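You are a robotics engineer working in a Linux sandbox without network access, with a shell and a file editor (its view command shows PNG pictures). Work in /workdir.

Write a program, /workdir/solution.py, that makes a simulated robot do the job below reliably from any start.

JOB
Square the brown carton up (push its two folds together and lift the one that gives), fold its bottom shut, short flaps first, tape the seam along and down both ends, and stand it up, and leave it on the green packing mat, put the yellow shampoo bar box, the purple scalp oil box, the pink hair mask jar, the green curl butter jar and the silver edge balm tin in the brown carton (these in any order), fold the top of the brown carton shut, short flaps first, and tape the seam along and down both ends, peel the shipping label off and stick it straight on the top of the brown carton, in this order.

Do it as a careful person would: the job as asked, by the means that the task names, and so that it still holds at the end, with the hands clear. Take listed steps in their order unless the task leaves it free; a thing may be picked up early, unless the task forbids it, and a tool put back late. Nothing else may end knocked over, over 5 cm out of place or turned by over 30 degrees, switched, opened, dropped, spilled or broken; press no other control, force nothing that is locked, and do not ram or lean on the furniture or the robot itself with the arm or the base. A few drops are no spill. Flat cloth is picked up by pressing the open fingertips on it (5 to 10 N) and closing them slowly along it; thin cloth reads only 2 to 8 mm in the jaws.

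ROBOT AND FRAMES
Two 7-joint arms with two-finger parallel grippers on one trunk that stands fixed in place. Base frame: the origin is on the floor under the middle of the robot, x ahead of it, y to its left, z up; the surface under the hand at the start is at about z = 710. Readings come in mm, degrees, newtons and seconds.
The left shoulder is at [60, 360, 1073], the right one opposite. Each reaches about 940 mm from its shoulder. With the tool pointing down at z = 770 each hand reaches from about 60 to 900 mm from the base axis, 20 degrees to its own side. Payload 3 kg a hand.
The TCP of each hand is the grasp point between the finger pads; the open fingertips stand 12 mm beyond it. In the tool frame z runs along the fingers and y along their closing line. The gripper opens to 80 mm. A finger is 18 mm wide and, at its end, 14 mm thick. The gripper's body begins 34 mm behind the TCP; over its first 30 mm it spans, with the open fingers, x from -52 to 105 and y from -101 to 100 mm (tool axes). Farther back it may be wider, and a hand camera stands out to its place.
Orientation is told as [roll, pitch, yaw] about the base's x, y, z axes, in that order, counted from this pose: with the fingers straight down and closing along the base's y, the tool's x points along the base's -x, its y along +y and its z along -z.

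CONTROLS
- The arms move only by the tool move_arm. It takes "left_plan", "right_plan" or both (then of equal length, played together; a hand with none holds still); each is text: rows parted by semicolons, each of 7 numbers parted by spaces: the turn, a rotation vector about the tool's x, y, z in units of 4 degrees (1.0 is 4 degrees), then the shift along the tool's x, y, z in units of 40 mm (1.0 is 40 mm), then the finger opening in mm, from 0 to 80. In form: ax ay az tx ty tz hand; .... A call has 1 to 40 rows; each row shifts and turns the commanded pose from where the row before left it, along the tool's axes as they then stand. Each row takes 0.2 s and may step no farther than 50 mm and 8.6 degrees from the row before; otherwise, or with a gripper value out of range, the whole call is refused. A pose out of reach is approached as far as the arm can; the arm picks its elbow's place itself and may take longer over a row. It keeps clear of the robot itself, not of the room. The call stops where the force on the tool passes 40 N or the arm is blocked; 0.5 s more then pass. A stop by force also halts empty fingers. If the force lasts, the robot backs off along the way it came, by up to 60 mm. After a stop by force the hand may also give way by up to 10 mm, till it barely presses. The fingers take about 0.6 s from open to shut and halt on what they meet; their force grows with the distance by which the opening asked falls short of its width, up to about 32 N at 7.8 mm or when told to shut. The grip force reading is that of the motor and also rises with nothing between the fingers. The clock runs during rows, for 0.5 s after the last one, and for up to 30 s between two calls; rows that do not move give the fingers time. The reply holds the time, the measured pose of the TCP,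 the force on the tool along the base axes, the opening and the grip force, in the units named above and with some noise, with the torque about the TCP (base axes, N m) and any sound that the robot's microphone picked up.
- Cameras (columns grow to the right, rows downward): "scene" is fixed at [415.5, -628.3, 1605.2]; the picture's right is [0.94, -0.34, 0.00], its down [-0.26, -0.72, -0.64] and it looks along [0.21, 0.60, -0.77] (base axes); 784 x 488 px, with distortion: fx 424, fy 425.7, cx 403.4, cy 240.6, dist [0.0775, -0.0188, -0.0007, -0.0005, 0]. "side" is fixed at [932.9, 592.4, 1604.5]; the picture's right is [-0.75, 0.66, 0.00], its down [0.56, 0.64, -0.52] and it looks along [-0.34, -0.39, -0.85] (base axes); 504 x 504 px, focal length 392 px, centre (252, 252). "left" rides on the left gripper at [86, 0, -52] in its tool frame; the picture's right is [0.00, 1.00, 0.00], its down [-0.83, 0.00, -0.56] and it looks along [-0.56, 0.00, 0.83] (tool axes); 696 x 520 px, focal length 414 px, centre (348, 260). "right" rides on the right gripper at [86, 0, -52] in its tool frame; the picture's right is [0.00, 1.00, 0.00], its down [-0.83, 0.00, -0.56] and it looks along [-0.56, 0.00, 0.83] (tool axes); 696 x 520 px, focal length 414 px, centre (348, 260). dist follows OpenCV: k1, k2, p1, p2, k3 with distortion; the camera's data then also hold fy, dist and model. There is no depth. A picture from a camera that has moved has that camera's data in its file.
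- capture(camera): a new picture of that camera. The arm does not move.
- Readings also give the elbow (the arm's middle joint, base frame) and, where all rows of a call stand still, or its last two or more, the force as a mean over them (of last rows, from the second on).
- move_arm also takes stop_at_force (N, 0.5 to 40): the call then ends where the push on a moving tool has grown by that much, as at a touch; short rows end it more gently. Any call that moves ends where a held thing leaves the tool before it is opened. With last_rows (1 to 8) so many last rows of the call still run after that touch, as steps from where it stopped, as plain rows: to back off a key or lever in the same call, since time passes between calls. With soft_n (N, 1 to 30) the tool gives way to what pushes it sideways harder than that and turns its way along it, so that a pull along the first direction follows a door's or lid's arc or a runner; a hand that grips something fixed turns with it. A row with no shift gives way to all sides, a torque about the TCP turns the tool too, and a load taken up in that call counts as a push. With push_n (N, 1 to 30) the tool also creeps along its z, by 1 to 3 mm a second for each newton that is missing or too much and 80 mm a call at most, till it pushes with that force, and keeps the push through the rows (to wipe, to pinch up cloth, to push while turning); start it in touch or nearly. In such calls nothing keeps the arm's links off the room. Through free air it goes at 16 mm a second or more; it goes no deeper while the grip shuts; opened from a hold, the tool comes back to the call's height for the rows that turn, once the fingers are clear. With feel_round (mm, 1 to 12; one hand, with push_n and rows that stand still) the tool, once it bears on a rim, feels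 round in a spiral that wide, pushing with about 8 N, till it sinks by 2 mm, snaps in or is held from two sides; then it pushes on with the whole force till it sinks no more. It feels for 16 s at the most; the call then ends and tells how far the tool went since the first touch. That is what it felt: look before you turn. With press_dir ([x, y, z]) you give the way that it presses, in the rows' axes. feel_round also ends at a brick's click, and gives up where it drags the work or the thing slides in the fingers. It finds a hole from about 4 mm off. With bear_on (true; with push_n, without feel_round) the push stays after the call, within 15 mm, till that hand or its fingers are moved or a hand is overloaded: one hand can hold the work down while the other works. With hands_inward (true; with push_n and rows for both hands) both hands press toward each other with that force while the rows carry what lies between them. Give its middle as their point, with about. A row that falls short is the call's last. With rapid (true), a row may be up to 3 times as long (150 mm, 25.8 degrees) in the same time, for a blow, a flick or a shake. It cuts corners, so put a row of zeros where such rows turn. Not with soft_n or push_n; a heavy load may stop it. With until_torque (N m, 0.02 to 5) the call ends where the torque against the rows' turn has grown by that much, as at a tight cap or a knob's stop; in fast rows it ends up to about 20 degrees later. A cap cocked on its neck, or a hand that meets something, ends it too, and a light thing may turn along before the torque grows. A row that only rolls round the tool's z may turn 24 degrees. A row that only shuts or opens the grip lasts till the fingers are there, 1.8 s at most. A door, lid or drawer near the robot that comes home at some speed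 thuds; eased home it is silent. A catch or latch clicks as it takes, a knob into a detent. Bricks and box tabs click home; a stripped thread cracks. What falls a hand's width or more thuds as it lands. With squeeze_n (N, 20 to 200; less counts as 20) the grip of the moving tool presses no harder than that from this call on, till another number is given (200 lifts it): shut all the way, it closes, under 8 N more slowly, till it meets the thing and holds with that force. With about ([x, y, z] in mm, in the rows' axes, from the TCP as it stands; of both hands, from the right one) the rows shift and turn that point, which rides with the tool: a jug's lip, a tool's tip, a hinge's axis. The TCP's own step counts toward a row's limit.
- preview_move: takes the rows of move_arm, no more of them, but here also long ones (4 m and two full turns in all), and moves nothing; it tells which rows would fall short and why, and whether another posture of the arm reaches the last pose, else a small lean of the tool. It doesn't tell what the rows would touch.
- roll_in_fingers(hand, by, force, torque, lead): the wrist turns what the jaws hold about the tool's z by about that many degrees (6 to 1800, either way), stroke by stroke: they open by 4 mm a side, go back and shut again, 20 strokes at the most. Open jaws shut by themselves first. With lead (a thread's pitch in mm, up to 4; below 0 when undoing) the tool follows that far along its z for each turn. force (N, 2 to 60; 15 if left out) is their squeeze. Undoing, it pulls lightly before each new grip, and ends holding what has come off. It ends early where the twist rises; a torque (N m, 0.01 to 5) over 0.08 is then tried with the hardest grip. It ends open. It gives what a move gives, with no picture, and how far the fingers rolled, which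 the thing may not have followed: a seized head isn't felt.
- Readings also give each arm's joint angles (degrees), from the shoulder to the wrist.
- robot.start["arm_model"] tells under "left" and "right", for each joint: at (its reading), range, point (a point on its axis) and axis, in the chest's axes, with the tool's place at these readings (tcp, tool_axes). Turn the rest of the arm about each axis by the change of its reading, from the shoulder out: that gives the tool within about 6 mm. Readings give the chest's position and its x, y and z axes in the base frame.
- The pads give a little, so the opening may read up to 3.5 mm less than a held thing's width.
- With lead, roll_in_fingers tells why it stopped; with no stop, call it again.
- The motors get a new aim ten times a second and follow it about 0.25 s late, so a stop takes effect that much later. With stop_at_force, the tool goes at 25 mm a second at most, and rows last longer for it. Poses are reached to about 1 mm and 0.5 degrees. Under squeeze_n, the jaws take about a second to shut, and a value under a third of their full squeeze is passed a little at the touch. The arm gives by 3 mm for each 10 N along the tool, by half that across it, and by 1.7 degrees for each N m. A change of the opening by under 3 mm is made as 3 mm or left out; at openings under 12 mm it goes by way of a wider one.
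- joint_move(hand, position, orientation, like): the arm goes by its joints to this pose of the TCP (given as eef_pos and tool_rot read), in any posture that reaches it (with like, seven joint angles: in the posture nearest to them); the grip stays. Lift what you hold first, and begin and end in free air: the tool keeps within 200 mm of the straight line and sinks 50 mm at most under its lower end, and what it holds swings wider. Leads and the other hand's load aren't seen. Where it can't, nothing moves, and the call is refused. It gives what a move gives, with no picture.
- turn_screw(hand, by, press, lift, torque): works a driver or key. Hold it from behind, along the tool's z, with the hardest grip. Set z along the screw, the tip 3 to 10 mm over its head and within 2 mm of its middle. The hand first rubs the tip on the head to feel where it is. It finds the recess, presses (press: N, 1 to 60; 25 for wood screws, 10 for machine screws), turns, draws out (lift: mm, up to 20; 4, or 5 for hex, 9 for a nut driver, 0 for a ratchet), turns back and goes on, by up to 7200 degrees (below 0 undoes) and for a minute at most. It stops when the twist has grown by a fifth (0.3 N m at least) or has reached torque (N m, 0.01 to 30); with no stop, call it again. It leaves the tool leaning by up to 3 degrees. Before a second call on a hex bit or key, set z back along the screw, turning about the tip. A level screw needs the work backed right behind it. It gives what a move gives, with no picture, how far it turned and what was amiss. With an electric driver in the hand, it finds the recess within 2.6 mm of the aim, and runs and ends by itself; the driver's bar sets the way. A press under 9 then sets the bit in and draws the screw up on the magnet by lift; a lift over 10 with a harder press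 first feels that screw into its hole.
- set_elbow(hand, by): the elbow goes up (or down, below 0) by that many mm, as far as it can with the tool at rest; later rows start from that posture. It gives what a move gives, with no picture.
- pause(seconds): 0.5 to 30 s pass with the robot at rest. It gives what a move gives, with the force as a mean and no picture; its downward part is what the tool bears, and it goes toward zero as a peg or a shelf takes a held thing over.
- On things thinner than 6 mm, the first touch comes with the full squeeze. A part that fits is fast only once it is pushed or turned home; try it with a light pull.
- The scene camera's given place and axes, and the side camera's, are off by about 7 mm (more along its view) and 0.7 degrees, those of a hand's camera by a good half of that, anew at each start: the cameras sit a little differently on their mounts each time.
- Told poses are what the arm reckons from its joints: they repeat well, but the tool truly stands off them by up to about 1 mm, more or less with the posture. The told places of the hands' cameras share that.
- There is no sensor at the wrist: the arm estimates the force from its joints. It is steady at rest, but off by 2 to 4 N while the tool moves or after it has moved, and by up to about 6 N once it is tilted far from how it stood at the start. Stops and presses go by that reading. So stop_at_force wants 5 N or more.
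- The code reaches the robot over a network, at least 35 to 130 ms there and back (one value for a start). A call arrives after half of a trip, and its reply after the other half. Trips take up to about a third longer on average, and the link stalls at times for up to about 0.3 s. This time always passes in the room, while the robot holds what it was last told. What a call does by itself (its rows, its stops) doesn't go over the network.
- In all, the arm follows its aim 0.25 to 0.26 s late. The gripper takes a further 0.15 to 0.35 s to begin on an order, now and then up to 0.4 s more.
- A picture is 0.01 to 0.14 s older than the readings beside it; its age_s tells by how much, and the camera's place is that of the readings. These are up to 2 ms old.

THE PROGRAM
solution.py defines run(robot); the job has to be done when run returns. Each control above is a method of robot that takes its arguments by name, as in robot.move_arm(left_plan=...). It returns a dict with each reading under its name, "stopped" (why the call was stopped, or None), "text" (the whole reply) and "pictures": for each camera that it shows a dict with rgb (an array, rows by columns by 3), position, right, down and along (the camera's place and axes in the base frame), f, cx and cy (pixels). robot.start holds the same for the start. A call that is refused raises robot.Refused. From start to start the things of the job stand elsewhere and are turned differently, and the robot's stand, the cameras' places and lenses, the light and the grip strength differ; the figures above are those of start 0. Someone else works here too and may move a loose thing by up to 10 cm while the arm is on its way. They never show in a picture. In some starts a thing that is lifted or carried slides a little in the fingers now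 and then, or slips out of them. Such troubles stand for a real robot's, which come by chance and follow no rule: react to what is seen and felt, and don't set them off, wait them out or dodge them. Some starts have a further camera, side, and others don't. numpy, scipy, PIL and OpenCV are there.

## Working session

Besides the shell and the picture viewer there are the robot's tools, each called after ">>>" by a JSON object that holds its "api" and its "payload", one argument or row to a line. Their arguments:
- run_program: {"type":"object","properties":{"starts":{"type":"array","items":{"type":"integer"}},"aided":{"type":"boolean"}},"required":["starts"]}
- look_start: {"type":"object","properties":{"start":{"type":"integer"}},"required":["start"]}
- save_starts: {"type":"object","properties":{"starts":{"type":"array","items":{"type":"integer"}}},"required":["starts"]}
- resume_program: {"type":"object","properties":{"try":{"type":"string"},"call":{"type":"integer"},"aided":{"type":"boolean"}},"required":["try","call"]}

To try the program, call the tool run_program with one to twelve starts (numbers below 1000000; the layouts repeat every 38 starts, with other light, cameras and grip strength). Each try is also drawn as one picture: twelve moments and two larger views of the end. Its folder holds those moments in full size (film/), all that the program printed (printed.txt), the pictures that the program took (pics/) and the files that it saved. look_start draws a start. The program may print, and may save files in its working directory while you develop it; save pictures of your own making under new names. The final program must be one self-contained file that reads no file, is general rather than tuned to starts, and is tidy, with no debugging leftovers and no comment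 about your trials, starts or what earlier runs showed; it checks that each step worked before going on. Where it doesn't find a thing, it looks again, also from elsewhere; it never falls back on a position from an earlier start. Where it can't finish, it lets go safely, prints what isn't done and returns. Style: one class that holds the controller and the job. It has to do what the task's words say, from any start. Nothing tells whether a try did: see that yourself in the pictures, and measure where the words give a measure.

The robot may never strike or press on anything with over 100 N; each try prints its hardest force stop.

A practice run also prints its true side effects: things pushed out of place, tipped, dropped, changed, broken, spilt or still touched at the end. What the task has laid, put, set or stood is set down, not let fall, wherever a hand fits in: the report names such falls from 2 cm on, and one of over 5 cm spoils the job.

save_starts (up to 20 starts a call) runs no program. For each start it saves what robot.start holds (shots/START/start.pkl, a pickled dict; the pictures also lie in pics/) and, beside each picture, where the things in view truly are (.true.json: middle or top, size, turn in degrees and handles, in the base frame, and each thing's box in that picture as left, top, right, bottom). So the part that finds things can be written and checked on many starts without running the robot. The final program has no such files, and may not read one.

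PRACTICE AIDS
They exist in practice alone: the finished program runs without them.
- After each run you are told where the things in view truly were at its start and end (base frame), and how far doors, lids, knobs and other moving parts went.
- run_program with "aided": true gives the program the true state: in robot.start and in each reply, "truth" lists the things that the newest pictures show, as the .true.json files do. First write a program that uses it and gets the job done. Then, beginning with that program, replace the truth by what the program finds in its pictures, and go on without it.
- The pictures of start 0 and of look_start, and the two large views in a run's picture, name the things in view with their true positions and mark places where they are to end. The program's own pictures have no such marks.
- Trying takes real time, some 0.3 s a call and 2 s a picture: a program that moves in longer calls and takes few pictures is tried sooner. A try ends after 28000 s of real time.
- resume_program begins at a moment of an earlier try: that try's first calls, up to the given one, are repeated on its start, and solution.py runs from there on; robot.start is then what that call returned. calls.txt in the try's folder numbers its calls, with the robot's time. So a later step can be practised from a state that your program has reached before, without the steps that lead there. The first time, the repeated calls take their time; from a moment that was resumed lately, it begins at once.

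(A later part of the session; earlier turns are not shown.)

```bash
cd /workdir && cat src/b_vision.py
```

```text
# ---------------------------------------------------------------------- pictures


def read_picture(picture, hand=None):
    """A hand camera's picture as brightness and two hues, all logarithmic so that the light only shifts them."""
    rgb = cv2.GaussianBlur(np.asarray(picture['rgb'], np.float32), (0, 0), 1.0)
    red, green, blue = np.moveaxis(np.log(rgb + 4), 2, 0)
    told = shift(*picture['position'])
    told[:3, :3] = Rotation.from_matrix(np.c_[picture['right'], picture['down'], picture['along']]).as_matrix()
    rows, columns = np.indices(red.shape)
    fingers = (rows > picture['cy'] + 112) & (np.abs(columns - picture['cx']) > 108)
    warmth, tint = red - blue, 2 * green - red - blue
    wood = (warmth > 0.1) & (warmth < 1.1) & (np.abs(tint - 0.1) < 0.3) & ~fingers
    if wood.mean() > 0.1:
        # Colour cast and sheen are taken out by giving the table the same tint all over the picture.
        usual = np.median(tint[wood])
        local = cv2.medianBlur(np.uint8(np.where(wood, tint, usual)[::4, ::4] * 200 + 100), 41)
        tint = tint - (cv2.resize(np.float32(local), tint.shape[::-1]) - 100) / 200 + 0.15
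    return SimpleNamespace(hand=hand, told=told, pose=told, f=picture['f'], centre=np.array([picture['cx'], picture['cy']]) - 0.5,
                           free=np.float32(~fingers), light=np.log(rgb.mean(2) + 4), warmth=warmth, tint=tint,
                           greenness=rgb[..., 1] - rgb[..., 0] + 0.01)


def all_of(*margins):
    """Evidence from -1 to 1 that all of these margins are positive."""
    return np.clip(np.minimum.reduce(margins) / 0.08, -1, 1).astype(np.float32)


def colour(view, name):
    warmth, tint = view.warmth, view.tint
    if name == 'green':
        return all_of(tint - warmth * 0.8 + 0.05, tint - 0.25, warmth + 0.35)
    if name == 'yellow':
        return all_of(tint - 0.3, warmth - tint + 0.05)
    if name == 'purple':
        return all_of(-0.1 - tint, 0.3 - warmth)
    if name == 'pink':
        return all_of(-0.1 - tint, warmth + 0.4 * tint + 0.1, 1.05 - warmth)
    return all_of(-0.25 - tint, warmth - 0.9)


def project(view, points):
    local = apply(inv(view.pose), points)
    return (view.centre + view.f * local[..., :2] / np.maximum(local[..., 2:], 1)).astype(np.float32)


def sample(view, image, points):
    """The image where these points (rows by columns by 3) show; 0 outside it and behind the fingers."""
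    pixels = project(view, points)
    inside = cv2.remap(view.free, pixels, None, cv2.INTER_LINEAR) > 0.99
    return cv2.remap(np.float32(image), pixels, None, cv2.INTER_LINEAR) * inside


def plan_view(view, image, middle, half, z, scale=1.0):
    """The image laid out on the level plane at height z: rows along x, columns along y, scale mm apart."""
    corner = np.asarray(middle, float)[:2] - half
    size = np.int32(2 * np.ones(2) * half / scale) + 1
    grid = np.moveaxis(np.indices(size), 0, 2) * scale + corner
    values = sample(view, image, np.dstack([grid, np.full(size, z)]))
    return SimpleNamespace(eye=view.pose[:3, 3], corner=corner, z=z, scale=scale, grid=grid, values=values)


def outline(plan, parts):
    """The cells of a plan view that these convex parts, each given by its corners, hide from the camera."""
    mask = np.zeros(plan.values.shape, np.uint8)
    for points in parts:
        rays = points - plan.eye
        spots = plan.eye[:2] + rays[:, :2] * (plan.z - plan.eye[2]) / np.minimum(rays[:, 2:], -20)
        hull = cv2.convexHull(np.int32((spots - plan.corner)[:, ::-1] * 16 / plan.scale))
        cv2.fillConvexPoly(mask, hull, 1, shift=4)
    return mask


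def cover(plans, parts):
    """The evidence under the outline of these parts, in square mm."""
    return sum(cv2.sumElems(cv2.bitwise_and(p.values, p.values, mask=outline(p, parts)))[0] * p.scale ** 2 for p in plans)


def climb(score, start, strides, halvings=5):
    """Pattern search. Returns the best score and where it was found."""
    at, strides = np.array(start, float), np.array(strides, float)
    best = score(at)
    for _ in range(halvings + 1):
        for _ in range(12):
            before = best
            for stride in np.diag(strides)[strides > 0]:
                for sign in SIDES:
                    value = score(at + sign * stride)
                    if value > best:
                        best, at = value, at + sign * stride
                        break
            if best == before:
                break
        strides = strides / 2
    return best, at


def cuboid(xs, ys, zs):
    return np.array(list(itertools.product(xs, ys, zs)), float)


def cylinder(x, y, radius, zs):
    return np.array([(x + radius * cosd(a), y + radius * sind(a), z) for a in range(0, 360, 15) for z in zs])


def along_lines(view, lines, offsets, count=20):
    """The brightness along these lines and beside them: lines by offsets (in pixels) by points."""
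    ends = project(view, np.asarray(lines, float))
    way = ends[:, 1] - ends[:, 0]
    normal = way[:, ::-1] * [1, -1] / np.maximum(norm(way, axis=1, keepdims=True), 1e-6)
    points = ends[:, None, :1] + np.linspace(0.08, 0.92, count)[:, None] * way[:, None, None]
    points = (points + np.reshape(offsets, (-1, 1, 1)) * normal[:, None, None]).reshape(-1, count, 2).astype(np.float32)
    light = cv2.remap(view.light, points, None, cv2.INTER_LINEAR)
    light[cv2.remap(view.free, points, None, cv2.INTER_LINEAR) < 0.99] = np.nan
    return light.reshape(len(ends), len(offsets), count)


def edge_strength(view, lines):
    """From 0 to 1 for each line: how much of it lies on an edge in the picture."""
    light = along_lines(view, lines, (-2, 0, 2))
    return np.nan_to_num(np.minimum((light.max(1) - light.min(1)) / 0.15, 1)).mean(1)


# ---------------------------------------------------------------------- the mat, and the cameras' mounts


def find_mat(views):
    """The middle of the mat, from what green shows inside its border and not outside it; None if too little does."""
    plans = [plan_view(v, colour(v, 'green') > 0, (680, 60), np.array([400, 520]), MAT, 4.0) for v in views]
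    green = np.max([p.values for p in plans], 0)
    inner, border, outer = (cv2.boxFilter(green, -1, tuple(np.int32(MAT_HALF[::-1] / 4 + grow) * 2 + 1), normalize=False,
                                          borderType=cv2.BORDER_CONSTANT) for grow in (-4, 0, 4))
    score = (border - inner) - 2 * (outer - border) + 0.1 * inner
    best = np.unravel_index(score.argmax(), score.shape)
    return plans[0].grid[best] if border[best] > 400 else None


def mat_edges(view, mat, parts):
    """Where the mat's edges show beside the parts: rows of the ray in the camera's frame, the axis and the side."""
    hidden = plan_view(view, view.free, mat, MAT_HALF + 30, MAT, 2.0)
    covered = cv2.dilate(outline(hidden, parts), np.ones((9, 9)))
    offsets = np.arange(-14, 14.1, 0.5)
    rows = []
    for axis, side in itertools.product((0, 1), SIDES):
        for along in np.arange(18 - MAT_HALF[1 - axis], MAT_HALF[1 - axis] - 17, 14):
            points = np.tile([*mat, MAT - 0.5], (len(offsets), 1))
            points[:, axis] += side * (MAT_HALF[axis] + offsets)
            points[:, 1 - axis] += along
            green = sample(view, view.greenness, points[None])[0]
            inside, outside = np.median(green[:8]), np.median(green[-8:])
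            if not green.all() or inside < 3 or outside > -3 or covered[tuple(np.int32((points[28, :2] - hidden.corner) / 2))]:
                continue
            share = np.clip((green - outside) / (inside - outside) * 1.6 - 0.3, 0, 1)
            if share[:10].min() > 0.6 and share[-10:].max() < 0.4:
                local = apply(inv(view.pose), points[0] + (share.sum() - 0.5) * (points[1] - points[0]))
                rows.append([*local / norm(local), axis, side])
    return np.reshape(rows, (-1, 5))


def mount(values):
    T = shift(*values[:3])
    T[:3, :3] = Rotation.from_rotvec(np.radians(values[3:6])).as_matrix()
    return T


def calibrate(sightings, mat):
    """The middle of the mat and the error of each camera's mount that make all sightings of the mat's edges agree."""
    def misfit(p):
        mounts = {'left': mount(p[2:8]), 'right': mount(p[8:])}
        gaps = []
        for hand, told, rows in sightings:
            pose = told @ mounts[hand]
            rays, axis = rows[:, :3] @ pose[:3, :3].T, np.int32(rows[:, 3])
            spots = pose[:3, 3] + rays * (MAT - 0.5 - pose[2, 3]) / rays[:, 2:]
            gap = (spots[np.arange(len(axis)), axis] - p[axis] - rows[:, 4] * MAT_HALF[axis]) * rays[:, 2] ** 2
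            gaps.append(0.5 * gap / (1 + (gap / 1.5) ** 2) ** 0.25)
        return np.concatenate(gaps + [(p[:2] - mat) / 30, p[2:] / np.tile([3, 3, 4, 0.4, 0.4, 0.4], 2)])

    p = least_squares(misfit, np.r_[mat, np.zeros(12)], max_nfev=20).x
    return p[:2], {'left': mount(p[2:8]), 'right': mount(p[8:])}


# ---------------------------------------------------------------------- the carton


def flap_corners(end, axis, side, angle):
    """Crease, tip, tip, crease of a short (axis 0) or long (axis 1) flap that is folded in by this angle."""
    out, half = (LONG, WIDE) if axis == 0 else (WIDE, LONG)
    crease = CREASE[end] - (4 if axis == 0 else 0)
    corners = np.array([(side * (out + BOARD * cosd(angle) - r * sind(angle)), s * (half - 2), crease + r * cosd(angle) + BOARD * sind(angle))
                        for r, s in ((0, -1), (FLAP, -1), (FLAP, 1), (0, 1))])
    return corners if axis == 0 else corners[:, [1, 0, 2]]


def carton_parts(shape, skew=0.0, bend=0.0):
    """The carton as convex parts in its own frame."""
    if shape == FLAT:
        return [cuboid(FLAT_HALF[0] * np.array(SIDES), FLAT_HALF[1] * np.array(SIDES), (0, 10))]
    if shape == LYING:
        box = cuboid(FLAT_HALF[0] * np.array(SIDES), (LONG + BOARD) * np.array(SIDES), (0, 2 * (WIDE + BOARD)))
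        return [box + np.outer(box[:, 2] - WIDE - BOARD, [0, sind(skew), 0])]
    end, shorts, longs = shape
    parts = [cuboid((LONG + BOARD) * np.array(SIDES), (WIDE + BOARD) * np.array(SIDES), (0, CREASE[end]))]
    parts += [flap_corners(end, axis, side, angle) for axis, angle in enumerate((shorts + bend, longs)) for side in SIDES if angle < 80]
    return [p + np.outer(p[:, 1], [sind(skew), 0, 0]) for p in parts]


def placed(T, parts):
    return [apply(T, p) for p in parts]


def off_mat(views, mat, scale):
    """Plan views of the mat, positive where something hides it."""
    return [plan_view(v, -colour(v, 'green'), mat, MAT_HALF - 3, MAT, scale) for v in views]


def misfit_of(plans, parts):
    """The share of these parts' outline, with a margin round it, on which the pictures say otherwise."""
    wrong = area = 1.0
    for plan in plans:
        inside = outline(plan, parts)
        near = (cv2.dilate(inside, np.ones((61, 61))) > 0) & (plan.values != 0)
        wrong += ((plan.values > 0) != inside)[near].sum()
        area += near.sum()
    return wrong / area


def fit_carton(views, mat, shape, starts):
    """The misfit, place and skew of the carton whose outline best covers what is hidden of the mat."""
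    def parts(p):
        return placed(on_mat(*p[:3]), carton_parts(shape, *p[3:]))

    def score(plans):
        return lambda p: cover(plans, parts(p)) - 3 * p[3] ** 2 - 0.5 * p[4] ** 2

    rough, fine = off_mat(views, mat, 3.0), off_mat(views, mat, 1.0)
    tries = [climb(score(rough), (*T[:2, 3], yaw_of(T), 0, 0), (16, 16, 6, 0, 0), 2) for T in starts]
    _, p = climb(score(fine), max(tries, key=lambda t: t[0])[1], (4, 4, 2, 2 * (shape != FLAT), 6 * (shape == OPEN_WIDE)), 3)
    return misfit_of(fine, parts(p)), on_mat(*p[:3]), p[3]


def flat_marks(views, place):
    """How plainly the two slits, and the outline, of the flat carton show at this place."""
    x, y = FLAT_HALF
    slits = [[(s * (x - FLAP), LONG - WIDE + d, 11), (s * x, LONG - WIDE + d, 11)] for s in SIDES for d in (-4, -2, 0, 2, 4)]
    corners = [(x, y, 9), (x, -y, 9), (-x, -y, 9), (-x, y, 9)]
    dark, rim = [], []
    for view in views:
        light = along_lines(view, apply(place, slits), (-7, 0, 7))
        dark.append(np.nan_to_num(np.minimum((np.minimum(light[:, 0], light[:, 2]) - light[:, 1]) / 0.25, 1)).mean(1).reshape(2, -1).max(1))
        rim.append(edge_strength(view, apply(place, list(zip(corners, np.roll(corners, 1, 0))))))
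    return np.max(dark, 0).mean() + 0.5 * np.max(rim, 0).mean()


def settle_flat(views, mat, place):
    """Tell the flat carton's ends apart. Where it lies right across the mat, its marks also tell how far along it is."""
    plans = off_mat(views, mat, 1.0)

    def merit(y, turned):
        T = place @ shift(0, y, 0) @ rz(turned)
        return flat_marks(views, T) - 8 * misfit_of(plans, placed(T, carton_parts(FLAT))) - abs(y) / 2000 - turned / 1800, T

    return max((merit(y, turned) for y in range(-72, 73, 4) for turned in (0, 180)), key=lambda m: m[0])[1]


def find_flat(views, mat):
    """The marks' score and the place of the flat carton, wherever it lies on or partly on the mat."""
    rough = off_mat(views, mat, 4.0)
    hidden = np.max([p.values for p in rough], 0) > 0
    middle = rough[0].grid[hidden].mean(0) if hidden.any() else mat
    found = []
    for yaw in range(0, 180, 20):
        _, p = climb(lambda p: cover(rough, placed(on_mat(*p), carton_parts(FLAT))), (*middle, yaw), (32, 32, 8), 3)
        if all(norm(p[:2] - q[:2]) > 10 or abs(wrap(p[2] - q[2], 180)) > 4 for q in found):
            found.append(p)
    fits = [fit_carton(views, mat, FLAT, [on_mat(*p)]) for p in found]
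    rated = [(flat_marks(views, T @ rz(a)) - 8 * misfit, T @ rz(a)) for misfit, T, _ in fits for a in (0, 180)]
    return max(rated, key=lambda r: r[0])


def flutes(views, place, skew, end, axis, side, angle):
    """How strongly the ripple of cut board shows where the tip of this flap would be at about this angle."""
    tips = np.array([flap_corners(end, axis, side, angle + more)[1:3] for more in range(-22, 23, 2)])
    tips[..., 0] += tips[..., 1] * sind(skew)
    along = np.arange(int(0.84 * norm(tips[0, 0] - tips[0, 1])))
    ripples = np.exp(2j * np.pi * along[:, None] / (FLUTE_PITCH * np.linspace(0.96, 1.04, 5))) / len(along)
    strength = 0
    for view in views:
        steps = np.nan_to_num(np.diff(along_lines(view, apply(place, tips), np.arange(-3, 4), len(along) + 1)))
        strength = strength + np.abs(np.clip(steps, -0.1, 0.1) @ ripples).max((1, 2))
    return strength.max()


def tape_shows(view, frame, places, warmer=0.22):
    """For each of these places along the frame's x: whether it is warmer than the card on both sides, or has a sheen."""
    bands = np.array([np.linspace(-46, -34, 7), np.linspace(-14, 14, 7), np.linspace(34, 46, 7)])
    points = apply(frame, [[(x + dx, y, 0) for dx in (-4, 0, 4) for y in band] for x in places for band in bands])
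    hues = np.stack([np.median(sample(view, image, points), 1) for image in (view.warmth, view.tint)], 1).reshape(-1, 3, 2)
    steps = hues[:, 1:2] - hues[:, ::2]
    return ((steps[..., 0] > warmer) | (norm(steps, axis=2) > 0.22)).all(1)


# ---------------------------------------------------------------------- the tape gun, the label and the goods


GUN_RED = [cuboid((-153, -24), (-28, -6), (-15, 15)), cylinder(35, 9, 37, (27,))]
GUN_BULK = np.vstack([GUN_RED[0], cylinder(35, 9, 54, (-29, 29)), cylinder(142, -52, 12, (-29, 29))])


def mean_under(plan, values, points, hole=None):
    """For each cell: the mean of the values under this convex outline, less a hole, with its origin at the cell."""
    reach = int(np.abs(points[:, :2]).max() / plan.scale) + 1
    kernel = np.zeros((2 * reach + 1,) * 2, np.uint8)
    for corners, fill in ((points, 1), (hole, 0)):
        if corners is not None:
            cv2.fillConvexPoly(kernel, cv2.convexHull(np.int32((corners[:, 1::-1] / plan.scale + reach) * 16)), fill, shift=4)
    return cv2.filter2D(np.float32(values), -1, np.float32(kernel) / kernel.sum(), borderType=cv2.BORDER_CONSTANT)


def disc(radius):
    return cylinder(0, 0, radius, (0,))


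def peak(plan, score):
    cell = np.unravel_index(score.argmax(), score.shape)
    return float(score[cell]), plan.grid[cell]


def resting(x, y, yaw, roll=0.0, pitch=0.0):
    """The tape gun with the middle of its roll over this point and its lowest point on the table."""
    T = shift(x, y, 0) @ rz(yaw) @ ry(pitch) @ rx(roll) @ shift(-35, -9, 0)
    return raised(T, TABLE - apply(T, GUN_BULK)[:, 2].min())


def match(plans, parts):
    """Up to 1: how well the outline of these parts agrees with the evidence."""
    return cover(plans, parts) / sum(max(outline(p, parts).sum(), (p.values > 0).sum(), 1) * p.scale ** 2 for p in plans)


def find_gun(views, middle):
    """How well the red handle and hub of the tape gun show, and its place. From two sides, a gun that lies askew is told too."""
    def score(plans):
        return lambda p: cover(plans, placed(resting(*p), GUN_RED)) - 12 * np.abs(p[3:]).sum()

    reds = [colour(v, 'red') for v in views]
    rough = [plan_view(v, red, middle, 320, 760, 3.0) for v, red in zip(views, reds)]
    _, hub = peak(rough[0], sum(mean_under(p, np.maximum(p.values, 0), disc(36)) for p in rough))
    fine = [plan_view(v, red, hub, 240, 750) for v, red in zip(views, reds)]
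    strides = np.array([8, 8, 8, 8, 8]) * (np.arange(5) < (5 if len(views) > 1 else 3))
    tries = [climb(score(rough), (*hub, yaw, 0, 0), 2 * strides, 2) for yaw in range(0, 360, 30)]
    _, p = climb(score(fine), max(tries, key=lambda t: t[0])[1], strides / 2, 4)
    return match(fine, placed(resting(*p), GUN_RED)), resting(*p)


def rectangle(xs, ys):
    return cuboid(xs, ys, (0,))[[0, 1, 3, 2]]


def sides_of(corners):
    return np.stack([corners, np.roll(corners, 1, 0)], 1)


def fit_label(view, place):
    """How much brighter the label is than what lies around it, edge by edge, and the place where that is most."""
    def steps(p):
        edges = apply(shift(*p[:2], place[2, 3]) @ rz(p[2]), sides_of(rectangle((-57, 57), (-38, 38))))
        light = along_lines(view, edges, (-2, -1, 1, 2))
        return np.nan_to_num(np.clip(light[:, 2:].mean(1) - light[:, :2].mean(1), -0.8, 0.8)).mean(1)

    starts = [(*apply(place, [x, y, 0])[:2], yaw_of(place)) for x in range(-16, 17, 2) for y in range(-9, 10, 3)]
    _, p = climb(lambda p: steps(p).sum(), max(starts, key=lambda p: steps(p).sum()), (4, 4, 4), 5)
    return steps(p), shift(*p[:2], place[2, 3]) @ rz(p[2])


def find_label(view, middle):
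    """How plainly a bright label shows on the dark feeder (about 1 at best), and its place."""
    plan = plan_view(view, view.light - np.median(view.light), middle, 320, FEEDER_TOP, 3.0)
    margins = [rectangle((-20, 80), (43, 55)), rectangle((-20, 80), (-55, -43)), rectangle((62, 80), (-55, 55))]
    found = []
    for yaw in range(-180, 180, 6):
        label, *around = (mean_under(plan, plan.values, apply(rz(yaw), r)) for r in [rectangle((-54, 54), (-35, 35))] + margins)
        found.append((*peak(plan, label - np.max(around, 0)), yaw))
    contrast, spot, yaw = max(found, key=lambda f: f[0])
    return contrast / 1.2, fit_label(view, shift(*spot, FEEDER_TOP) @ rz(yaw))[1]


def find_box(view, name, middle, half, floor):
    """How well the best outline of this box matches its colour (up to 1), the middle of its top, and its size as it lies."""
    evidence = cv2.morphologyEx(colour(view, name.split()[0]), cv2.MORPH_CLOSE, np.ones((7, 7)))
    rough = plan_view(view, evidence, middle, half, floor + 25, 3.0)
    _, spot = peak(rough, mean_under(rough, np.maximum(rough.values, 0), disc(26)))
    plan = plan_view(view, evidence, spot, 90, floor + 25)
    fits = []
    for size in {s for s in itertools.permutations(GOODS[name]) if s[0] >= s[1]}:
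        def parts(p):
            return placed(shift(*p[:2], floor) @ rz(p[2]), [cuboid(*np.outer(size[:2], (-0.5, 0.5)), (0, size[2]))])

        tries = [climb(lambda p: cover([plan], parts(p)), (*spot, yaw), (8, 8, 16), 5) for yaw in (0, 60, 120)]
        _, p = max(tries, key=lambda t: t[0])
        fits.append((match([plan], parts(p)) - 0.06 * (size != GOODS[name]), shift(*p[:2], floor + size[2]) @ rz(p[2]), size))
    return max(fits, key=lambda f: f[0])


def find_lid(view, name, middle, half, floor):
    """How plainly the lid of this jar or tin shows (up to 1), the middle of its top, and its size."""
    size = GOODS[name]
    plan = plan_view(view, view.free, middle, half, floor + size[2])
    points = np.dstack([plan.grid, np.full(plan.values.shape, plan.z)])
    light, warmth, tint = (sample(view, image, points) for image in (view.light, view.warmth, view.tint))
    seen = cv2.erode(plan.values, np.ones((5, 5))) > 0.99
    slopes = [(cv2.Sobel(c, -1, 0, 1) + 1j * cv2.Sobel(c, -1, 1, 0)) / 8 * seen for c in (light, warmth, tint)]
    edges = sum(s ** 2 for s in slopes) / (sum(np.abs(s) ** 2 for s in slopes) + 0.02 ** 2)
    around = np.arange(-30, 31)[:, None] + 1j * np.arange(-30, 31)

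    def circle(radius):
        kernel = np.maximum(1 - np.abs(np.abs(around) - radius) / 1.5, 0) * np.exp(2j * np.angle(around))
        kernel /= np.abs(kernel).sum()
        return sum(cv2.filter2D(np.float32(part(edges)), -1, np.float32(part(kernel))) for part in (np.real, np.imag))

    rims = {n: mean_under(plan, sample(view, colour(view, n) > 0, points), disc(24), disc(19)) for n in ('pink', 'green')}
    rim = rims.get(name.split()[0], 1 - sum(rims.values()))
    print_on_it = np.minimum(mean_under(plan, np.abs(slopes[0]), disc(11)) / 0.025, 1)
    score, spot = peak(plan, (circle(17) + circle(size[0] / 2 - 0.5)) / 2 * np.clip(1.5 * rim - 0.2, 0, 1) * print_on_it)
    return score, shift(*spot, plan.z), size


def find_good(view, name, middle, half=280, floor=TABLE):
    return (find_box if 'box' in name else find_lid)(view, name, middle, half, floor)
```

```bash
cd /workdir && sed -n 1,420p src/c_job.py
```

```text
class Packer:
    """The arm controller and the packing job. A step that fails raises RuntimeError."""

    def __init__(self, robot):
        self.robot = robot
        self.now = robot.start
        self.aim = {h: self.tool(h) for h in HANDS}
        self.jaws = {h: 80.0 for h in HANDS}
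        self.sounds = []
        self.way_back = {}
        self.mounts = {h: np.eye(4) for h in HANDS}
        self.mat_views, self.views = [], []
        self.mat = self.carton = self.shape = self.gun = self.gun_home = self.label = None
        self.skew = 0.0
        self.goods, self.sizes, self.packed, self.vacated = {}, dict(GOODS), [], []

    # ------------------------------------------------------------------ controller

    def tool(self, hand):
        roll, pitch, yaw = self.now[hand + '_tool_rot']
        return shift(*self.now[hand + '_eef_pos']) @ rz(yaw) @ ry(pitch) @ rx(roll) @ DOWN

    def force(self, hand):
        return np.array(self.now[hand + '_force'])

    def moment(self, hand):
        return np.array(self.now[hand + '_moment'])

    def opening(self, hand):
        return self.now[hand + '_opening']

    def note(self, reply):
        self.now = {**self.now, **reply}
        for line in reply['text'].splitlines():
            if line.startswith('heard:'):
                self.sounds += line[6:].replace(',', ' ').split()

    def move(self, left=None, right=None, jaws=None, step=45.0, swing=8.0, rest=0, jolts=2, **options):
        """Take the hands in step through these poses. False if the motion was stopped or fell short."""
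        paths = {h: [p] if isinstance(p, np.ndarray) else list(p) for h, p in zip(HANDS, (left, right)) if p is not None}
        self.jaws.update(jaws or {})
        for h in jaws or {}:
            paths.setdefault(h, [self.aim[h]])
        poses = {h: [self.aim[h]] for h in paths}
        for k in range(max(map(len, paths.values()))):
            legs = {h: (poses[h][-1], p[min(k, len(p) - 1)]) for h, p in paths.items()}
            rows = max(max(norm(a[:3, 3] - b[:3, 3]) / step, angle_between(a, b) / swing, 0.5) for a, b in legs.values())
            rows = int(np.ceil(rows))
            for h, (a, b) in legs.items():
                poses[h] += [blend(a, b, (i + 1) / rows) for i in range(rows)]
        for p in poses.values():
            p += [p[-1]] * rest
            count = len(p) - 1
        for first in range(0, count, 40):
            last = min(first + 40, count)
            plans = {h + '_plan': '; '.join(self.row(p[i], p[i + 1], self.jaws[h]) for i in range(first, last))
                     for h, p in poses.items()}
            self.note(self.robot.move_arm(**plans, **options))
            arrived = True
            for h, p in poses.items():
                gap = norm(self.tool(h)[:3, 3] - p[last][:3, 3])
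                lost = self.now['stopped'] or 'short' in self.now['text'] or gap > 12 + 0.6 * norm(self.force(h))
                close = gap < 8 and angle_between(self.tool(h), p[last]) < 6 and not self.now['stopped']
                if lost:
                    p[last] = self.tool(h)
                self.aim[h] = p[last]
                arrived = arrived and (close or not lost)
            jolt = re.search(r'row (\d+).*passed its limit', self.now['stopped'] or '')
            if jolt and jolts and step <= 12:
                # Meeting something hard stops even a slow move that is meant to touch it: go on at half the speed.
                remainder = {h: p[first + max(int(jolt.group(1)) - 1, 1):] for h, p in poses.items()}
                return self.move(**remainder, step=step / 2, swing=swing / 2, jolts=jolts - 1, **options)
            if not arrived:
                return False
        return True

    @staticmethod
    def row(a, b, opening):
        d = inv(a) @ b
        values = np.r_[np.degrees(Rotation.from_matrix(d[:3, :3]).as_rotvec()) / 4, d[:3, 3] / 40, opening]
        return ' '.join('%.6f' % v for v in values)

    def go(self, left=None, right=None, **options):
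        if not self.move(left, right, **options):
            raise RuntimeError('a hand did not get where it was sent (%s)' % (self.now['stopped'] or 'out of reach'))

    def pair(self, pose, values=None, opening=None, **options):
        """Both hands to pose(side), or through pose(side, value) for each value."""
        paths = [pose(s) if values is None else [pose(s, v) for v in values] for s in SIDES]
        self.go(*paths, jaws=None if opening is None else dict.fromkeys(HANDS, opening), **options)

    def wait(self, seconds):
        self.note(self.robot.pause(seconds=seconds))

    def bear_down(self, hand, pose, z, push, step=10):
        """Go to pose(z), then on up or down until the hand presses about this hard. Returns that z."""
        free = self.force(hand)[2]
        self.go(**{hand: pose(z)}, step=step, rest=2)
        for _ in range(3):
            missing = push - (self.force(hand)[2] - free)
            if abs(missing) < 0.25 * push:
                return z
            z -= np.clip(0.3 * missing, -4, 4)
            self.go(**{hand: pose(z)}, step=4, rest=2)
        if self.force(hand)[2] - free < 0.4 * push:
            raise RuntimeError('the %s hand found nothing to press on' % hand)
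        return z

    def lift(self, height, hands=HANDS):
        """Straight up, until the TCPs are at least this high."""
        low = {h: raised(self.aim[h], height - self.aim[h][2, 3]) for h in hands if self.aim[h][2, 3] < height - 2}
        if low:
            self.move(**low)

    def travel(self, left=None, right=None, drift=50, **options):
        """Through free air to these poses. An arm that falls short, or whose elbow has drifted, goes on by its joints."""
        self.move(left, right, **options)
        for hand, T in zip(HANDS, (left, right)):
            joints = self.now[hand + '_joint angles']
            if T is None or (np.allclose(self.aim[hand], T) and abs(joints[0]) < 50 and abs(joints[2]) < drift):
                continue
            angles = Rotation.from_matrix((T @ DOWN)[:3, :3]).as_euler('xyz', degrees=True).tolist()
            bearing = bearing_of(hand, T @ shift(0, 0, -207))
            upright = [bearing, 15, 0, 110, 0, 55, wrap(bearing - angles[2] + 45) - 45]
            with contextlib.suppress(self.robot.Refused):
                self.note(self.robot.joint_move(hand=hand, position=T[:3, 3].tolist(), orientation=angles, like=upright))
                self.aim[hand] = self.tool(hand)

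    def set_down(self, hand, depth):
        """Lower what the hand holds until something bears it."""
        self.move(**{hand: raised(self.aim[hand], -depth)}, step=4, stop_at_force=5)

    def holds(self, hand):
        return self.jaws[hand] == 0 and self.opening(hand) > 1.5

    def put_down(self, hand, above, grip):
        """By way of the poses above, set what the hand holds down in this grasp and let go of it."""
        self.way_back.pop(hand, None)
        self.go(**{hand: [*above, raised(grip, 22)]}, step=25)
        self.move(**{hand: raised(grip, -4)}, step=5, stop_at_force=5)
        self.go(jaws={hand: min(self.opening(hand) + 30, 80)}, rest=1)
        self.go(**{hand: [raised(grip, 45), above[-1]]})

    def draw_clear(self):
        """After trouble: put back or set down what the hands hold, open them and take them up."""
        self.wait(1)
        for hand in filter(self.holds, HANDS):
            if hand in self.way_back:
                self.lift(960, [hand])
                with contextlib.suppress(RuntimeError):
                    self.put_down(hand, *self.way_back[hand])
            if self.holds(hand):
                self.set_down(hand, self.aim[hand][2, 3] - TABLE)
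        self.way_back.clear()
        self.move(jaws={h: max(self.jaws[h], min(self.opening(h) + 30, 80)) for h in HANDS}, rest=1)
        self.move(*[self.aim[h] @ shift(0, 0, -30) for h in HANDS], step=15)
        self.lift(990)

    def until(self, done, action, tries=3):
        """Do a step and check it. While it is not done, do it again."""
        trouble = 'it did not come out as it should'
        for _ in range(tries):
            try:
                action()
            except RuntimeError as error:
                trouble = error
                self.draw_clear()
            if done():
                return
        raise RuntimeError(trouble)

    @staticmethod
    def parking(side):
        return shift(480, side * 400, 1030) @ edgewise(side)

    def viewpoint(self, side, aside=0.0):
        """Beside the carton, with the camera on the line where it meets the mat."""
        x, y = self.carton[:2, 3]
        return shift(min(x - 30, 640) + aside, y + side * 235, 1030) @ edgewise(side, 14)

    def step_back(self, aside=0.0):
        self.lift(990)
        self.travel(*[self.viewpoint(s, aside) for s in SIDES], jaws=dict.fromkeys(HANDS, 80), rest=1)

    def spot(self, kind):
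        """Where the carton is worked on: on the mat, as near as both arms need it."""
        x, y = self.mat
        if kind == 'flat':
            return on_mat(min(x - 5, max(x - 45, 640), 690), y)
        if kind == 'tube':
            return on_mat(min(x - 10, max(x - 60, 630), 680), np.clip(60, y - 60, y + 60), 90)
        if kind == 'across':
            return on_mat(min(x - 10, max(x - 60, 650), 695), y - 60, 90)
        x, y = min(x + 10, max(x - 50, 640), 672), max(y - 80, min(y - 20, -60))
        place = on_mat(x, y, 1 - np.clip(0.12 * (x - 640) + 0.02 * y, 0, 6))
        # Folding the long flaps of the top one after the other turns the carton a little to the left.
        return place @ shift(0, -6, 0) @ rz(-5) if self.shape[0] == 'top' else place

    # ------------------------------------------------------------------ looking

    def picture(self, hand):
        view = read_picture(self.robot.capture(camera=hand)['pictures'][hand], hand)
        view.pose = view.told @ self.mounts[hand]
        return view

    def look_from(self, hand, pose, **options):
        self.lift(pose[2, 3] - 60, [hand])
        self.travel(**{hand: pose}, jaws={hand: 80}, rest=1, **options)
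        return self.picture(hand)

    def look_down(self, hand, spot):
        """A picture from over this spot, or from as near to that as the arm gets with ease."""
        shoulder = shoulder_of(hand)
        out = np.asarray(spot) - [30, 0] - shoulder
        place = shoulder + out * np.clip(norm(out), 330, 700) / norm(out)
        return self.look_from(hand, shift(*place, 985) @ ry(16) @ DOWN, drift=15)

    def tune_cameras(self, views):
        """Add these views to those in which the edges of the mat tell how the cameras sit on the hands."""
        self.mat_views += [(v, placed(self.carton, carton_parts(self.shape))) for v in views]
        for _ in range(2):
            sightings = [(v.hand, v.told, mat_edges(v, self.mat, parts)) for v, parts in self.mat_views]
            self.mat, self.mounts = calibrate(sightings, self.mat)
            for view, _ in self.mat_views:
                view.pose = view.told @ self.mounts[view.hand]

    def survey(self):
        """Find the mat, the flat carton, the label and the tape gun."""
        views = []
        for x in (470, 600):
            outer = [shift(x, y, 1090) @ ry(14) @ DOWN for y in (430, -370)]
            for hand, y in zip(HANDS, (130, -30)):
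                self.travel(*outer, rest=1)
                views += [self.picture(hand), self.look_from(hand, shift(x, y, 1090) @ ry(14) @ DOWN)]
            self.mat = find_mat(views)
            marks, self.carton = (0, None) if self.mat is None else find_flat(views, self.mat)
            if marks > 0.8:
                break
        if self.carton is None:
            raise RuntimeError('the mat is nowhere to be seen')
        self.shape = FLAT
        self.tune_cameras(views)
        self.carton = find_flat(views, self.mat)[1]
        self.travel(self.parking(1))
        self.see_gun()
        self.see_label()

    def see_carton(self, *shapes):
        """Find the carton from both sides, in the shape it had or in one of these. Returns the shape that fits best."""
        shapes = shapes or (self.shape,)
        for aside in (0, -70, 40):
            self.step_back(aside)
            self.views = [self.picture(h) for h in HANDS]
            near = [self.carton]
            far = [on_mat(*(self.mat + d), yaw_of(self.carton) + a) for d in ((0, 0), (-80, 90), (-80, -90)) for a in (0, 45, 90, -45)]
            for starts in (near, near + far):
                fits = [(*fit_carton(self.views, self.mat, shape, starts), shape) for shape in shapes]
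                misfit, place, skew, shape = min(fits, key=lambda fit: fit[0])
                if misfit < (0.045 if starts is near else 0.075):
                    self.carton, self.skew, self.shape = place, skew, shape
                    if len(self.mat_views) < 16:
                        self.tune_cameras(self.views)
                        _, self.carton, self.skew = fit_carton(self.views, self.mat, shape, [place])
                    if shape != FLAT:
                        self.carton = facing(self.carton, 45 if shape != LYING else 0)
                    return shape
        raise RuntimeError('the carton is not to be seen as it should be')

    def follow_carton(self):
        """Note how far the carton has moved since it was last seen, by the right camera, which still faces it."""
        was, now = (fit_carton([view], self.mat, self.shape, [self.carton]) for view in (self.views[1], self.picture('right')))
        if now[0] > was[0] + 0.03:
            raise RuntimeError('the carton is no longer where it was')
        if apart(now[1], was[1]) > 3 or angle_between(now[1], was[1]) > 2:
            self.carton = now[1] @ inv(was[1]) @ self.carton

    def flaps_are(self, shape, before):
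        """Whether both of the flaps in which these shapes differ, and which face the cameras, lie as in the first."""
        self.see_carton(shape, before)
        axis = int(abs(wrap(yaw_of(self.carton), 180)) < 45)
        marks = [[flutes(self.views, self.carton, self.skew, s[0], axis, side, s[1 + axis]) for s in (shape, before)] for side in SIDES]
        self.shape = shape if all(1.2 * now > was for now, was in marks) else before
        return self.shape == shape

    def seek(self, hand, name, find, last, spots, least=1):
        """Look at a thing from above, and from other sides if that leaves doubt. If it is not where it was, try these spots."""
        for spot in ([] if last is None else [last[:2, 3]]) + spots:
            views = [self.look_down(hand, spot)]
            found = [find(views, spot)]
            if found[0][0] < 0.3:
                continue
            middle = found[0][1][:2, 3]
            if norm(middle - spot) > 60:
                views, found = [], []
            for aside in ((0, 0), (-20, 70), (-60, -50))[len(views):]:
                if len(views) >= least and found[-1][0] > 0.78:
                    break
                views.append(self.look_down(hand, middle + aside))
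                found.append(find(views, middle))
            best = max(found[least - 1:], key=lambda f: f[0])
            if best[0] > 0.58:
                return best[1:]
        raise RuntimeError('the %s is nowhere to be seen' % name)

    def beside_mat(self, side, *distances):
        return [np.array([x, self.mat[1] + side * d]) for d in distances for x in (650, 480, 800)]

    def see_gun(self):
        self.gun, = self.seek('right', 'tape gun', find_gun, self.gun, self.beside_mat(-1, 300, 480, 100), 1 + (self.gun is not None))

    def see_label(self):
        self.label, = self.seek('right', 'label', lambda views, spot: find_label(views[-1], spot), self.label, self.beside_mat(-1, 450, 300))

    def see_good(self, name):
        """Find this one of the goods, and note the others that show beside it."""
        def find(views, spot):
            found = {n: find_good(views[-1], n, spot) for n in GOODS if n not in self.packed}
            for n, (score, place, size) in found.items():
                if score > 0.7:
                    self.goods[n], self.sizes[n] = place, size
            return found[name]

        place, self.sizes[name] = self.seek('left', name, find, self.goods.get(name), self.beside_mat(1, 330, 150, 520))
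        self.goods[name] = raised(place, (MAT - TABLE) * (np.abs(place[:2, 3] - self.mat) < MAT_HALF).all())

    # ------------------------------------------------------------------ erecting

    def plan_drag(self, end):
        """Where the two hands press on the flat carton: over the mat if they can, and within easy reach."""
        carry = end @ inv(self.carton)
        stroke = yaw_of(carry)
        tips = np.array([(x, y, 0) for x in (-28, 28) for y in (-100, 100)])
        best, most = None, -np.inf
        for x, y, skew in itertools.product(range(-60, 61, 15), range(-120, 121, 15), (0, -15, 15, -30, 30)):
            start = on_mat(*apply(self.carton, [x, y, 0])[:2], skew - stroke / 2)
            if np.any(np.abs(apply(inv(self.carton) @ start, tips)[:, :2]) > FLAT_HALF - 6):
                continue
            on = (MAT_HALF - np.abs(apply(start, tips)[:, :2] - self.mat)).min()
            reach = [norm(apply(T, [0, side * 92, 0])[:2] - SHOULDER[:2] * [1, side]) for T in (start, carry @ start) for side in SIDES]
            score = min(on, 5) - 0.05 * np.hypot(x, y) - 0.15 * abs(skew) - max(max(reach) - 745, 0) - max(400 - min(reach), 0)
            if score > most:
                best, most = start, score
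        return best, carry @ best

    def align_flat(self):
        """Drag the flat carton, pressed by both hands, until its folds lie left and right and its bottom faces us."""
        def press(side, frame, height):
            return frame @ shift(0, side * 92, height + 12) @ edgewise(side, 4)

        goal = self.spot('flat')
        for _ in range(8):
            self.see_carton(FLAT)
            self.carton = settle_flat(self.views, self.mat, self.carton)
            if flat_marks(self.views, self.carton) < 0.9:
                self.carton = find_flat(self.views, self.mat)[1]
            error, away = wrap(-yaw_of(self.carton)), norm(self.carton[:2, 3] - goal[:2, 3])
            if abs(error) < 6 and away < 18:
                return
            target = goal @ rz(error / np.ceil(max(abs(error), 1) / 62) - error)
            start, end = self.plan_drag(target)
            self.pair(lambda s: press(s, start, 60), opening=30)
            self.pair(lambda s: press(s, start, 16), step=20)
            self.pair(lambda s: press(s, start, 7), step=4, rest=2)
            heights = {s: 7 + np.clip((self.force(h)[2] - 14) * 0.3, -4, 4) for s, h in zip(SIDES, HANDS)}
            self.pair(lambda s, t: press(s, blend(start, end, t), heights[s]), np.linspace(0, 1, 7), step=12, swing=4)
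            self.pair(lambda s: press(s, end, 60), step=25)
            self.carton = target
        raise RuntimeError('the flat carton would not come into line')

    def square_up(self):
        """Push the folds together, lift the right one, and lean the tube past square so that it springs back to square."""
        base = self.carton @ shift(0, WIDE, 0)

        def tip(side, y, z, tilt=0.0, up=0.0):
            return base @ shift(0, y, z) @ rx(-side * tilt) @ shift(0, side * 9, 12 - up) @ edgewise(side)

        def folds(side, push, rise=0.0):
            # Both hands lean left, so that they bear on the long walls and the short walls are free to swing out.
            return tip(1, LONG - push, 1.5, 8) if side > 0 else tip(-1, -LONG - 2 * WIDE + push + rise / 28, 1 + rise, -8)

        def creases(side, row):
            angle, rock, push, tilts = row[0], row[1], row[2], row[3:]
            gap = BOARD * sind(min(angle, 90)) - push
            foot = -LONG - (108 if push < 0 else np.interp(angle, [32, 130], [0, 108]))
            if side > 0:
                return tip(1, foot + 2 * LONG * cosd(rock) + gap, BOARD + 2 * LONG * sind(rock), tilts[0], 3 + min(rock, 4))
            return tip(-1, foot - 2 * WIDE * cosd(angle - rock) - gap, BOARD + 2 * WIDE * sind(angle - rock), tilts[1], 3)

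        self.pair(lambda s: raised(folds(s, -9), 35), opening=40)
        self.pair(lambda s: folds(s, -8), step=10)
        self.pair(lambda s: folds(s, 4), step=2)
        self.pair(lambda s, v: folds(s, *v), [(7, 28), (14, 28)], step=4, rest=1)
        self.pair(creases, [(15, 0, 7, 4, -5), (22, 0, 3, 0, 0), (32, 0, 1, 0, 0)], step=6, rest=1)
        if norm(self.tool('left')[:3, 3] - self.tool('right')[:3, 3]) > 373:
            self.pair(lambda s, v: folds(s, *v), [(4, 28), (4, 0), (-9, 0)], step=6)
            raise RuntimeError('the folds did not give')
        self.pair(creases, [(45, 6, 1, 5, 0), (60, 15, 1, 10, 0), (75, 25, 0, 15, 0), (90, 35, 0, 20, 0), (100, 40, 0, 24, 0),
                            (110, 45, 0, 28, 0), (120, 50, 0, 32, 0), (130, 55, 0, 36, 10), (134, 57, 0, 38, 14)], step=8)
        self.wait(4)
        self.pair(creases, [(125, 50, -1, 36, 5), (115, 42, -1, 34, 0), (108, 34, -1, 34, 0), (102, 26, -1, 34, 0),
                            (97, 18, -2, 34, 0), (93, 11, -3, 34, 0), (90, 6, -4, 34, 0)], step=9)
        self.go(shift(0, 8, 4) @ self.aim['left'], shift(0, -15, 8) @ self.aim['right'], step=5)
        self.go(shift(0, 20, 80) @ self.aim['left'], shift(0, -50, 40) @ self.aim['right'])
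        self.carton = base @ shift(0, -123, 0)

    def pinch_flap(self, hand):
        self.go(jaws={hand: 0}, rest=2)
        if not 1.5 < self.opening(hand) < 8:
            raise RuntimeError('the %s hand missed the flap' % hand)

    def stand_bottom_up(self):
        """Take the lying tube by its upper bottom flap and stand it on its top flaps."""
        middle = self.carton @ shift(0, 0, WIDE + BOARD)
        grip = shift(-108, -4, WIDE + BOARD / 2) @ rz(20) @ ry(-90) @ rz(-90) @ DOWN
        goal = self.spot('tube')
        self.go(middle @ shift(-50, 0, 80) @ grip, self.parking(-1), jaws={'left': 50})
        self.go([middle @ shift(-50, 0, 0) @ grip, middle @ grip], step=20)
        self.pinch_flap('left')
        path = []
```

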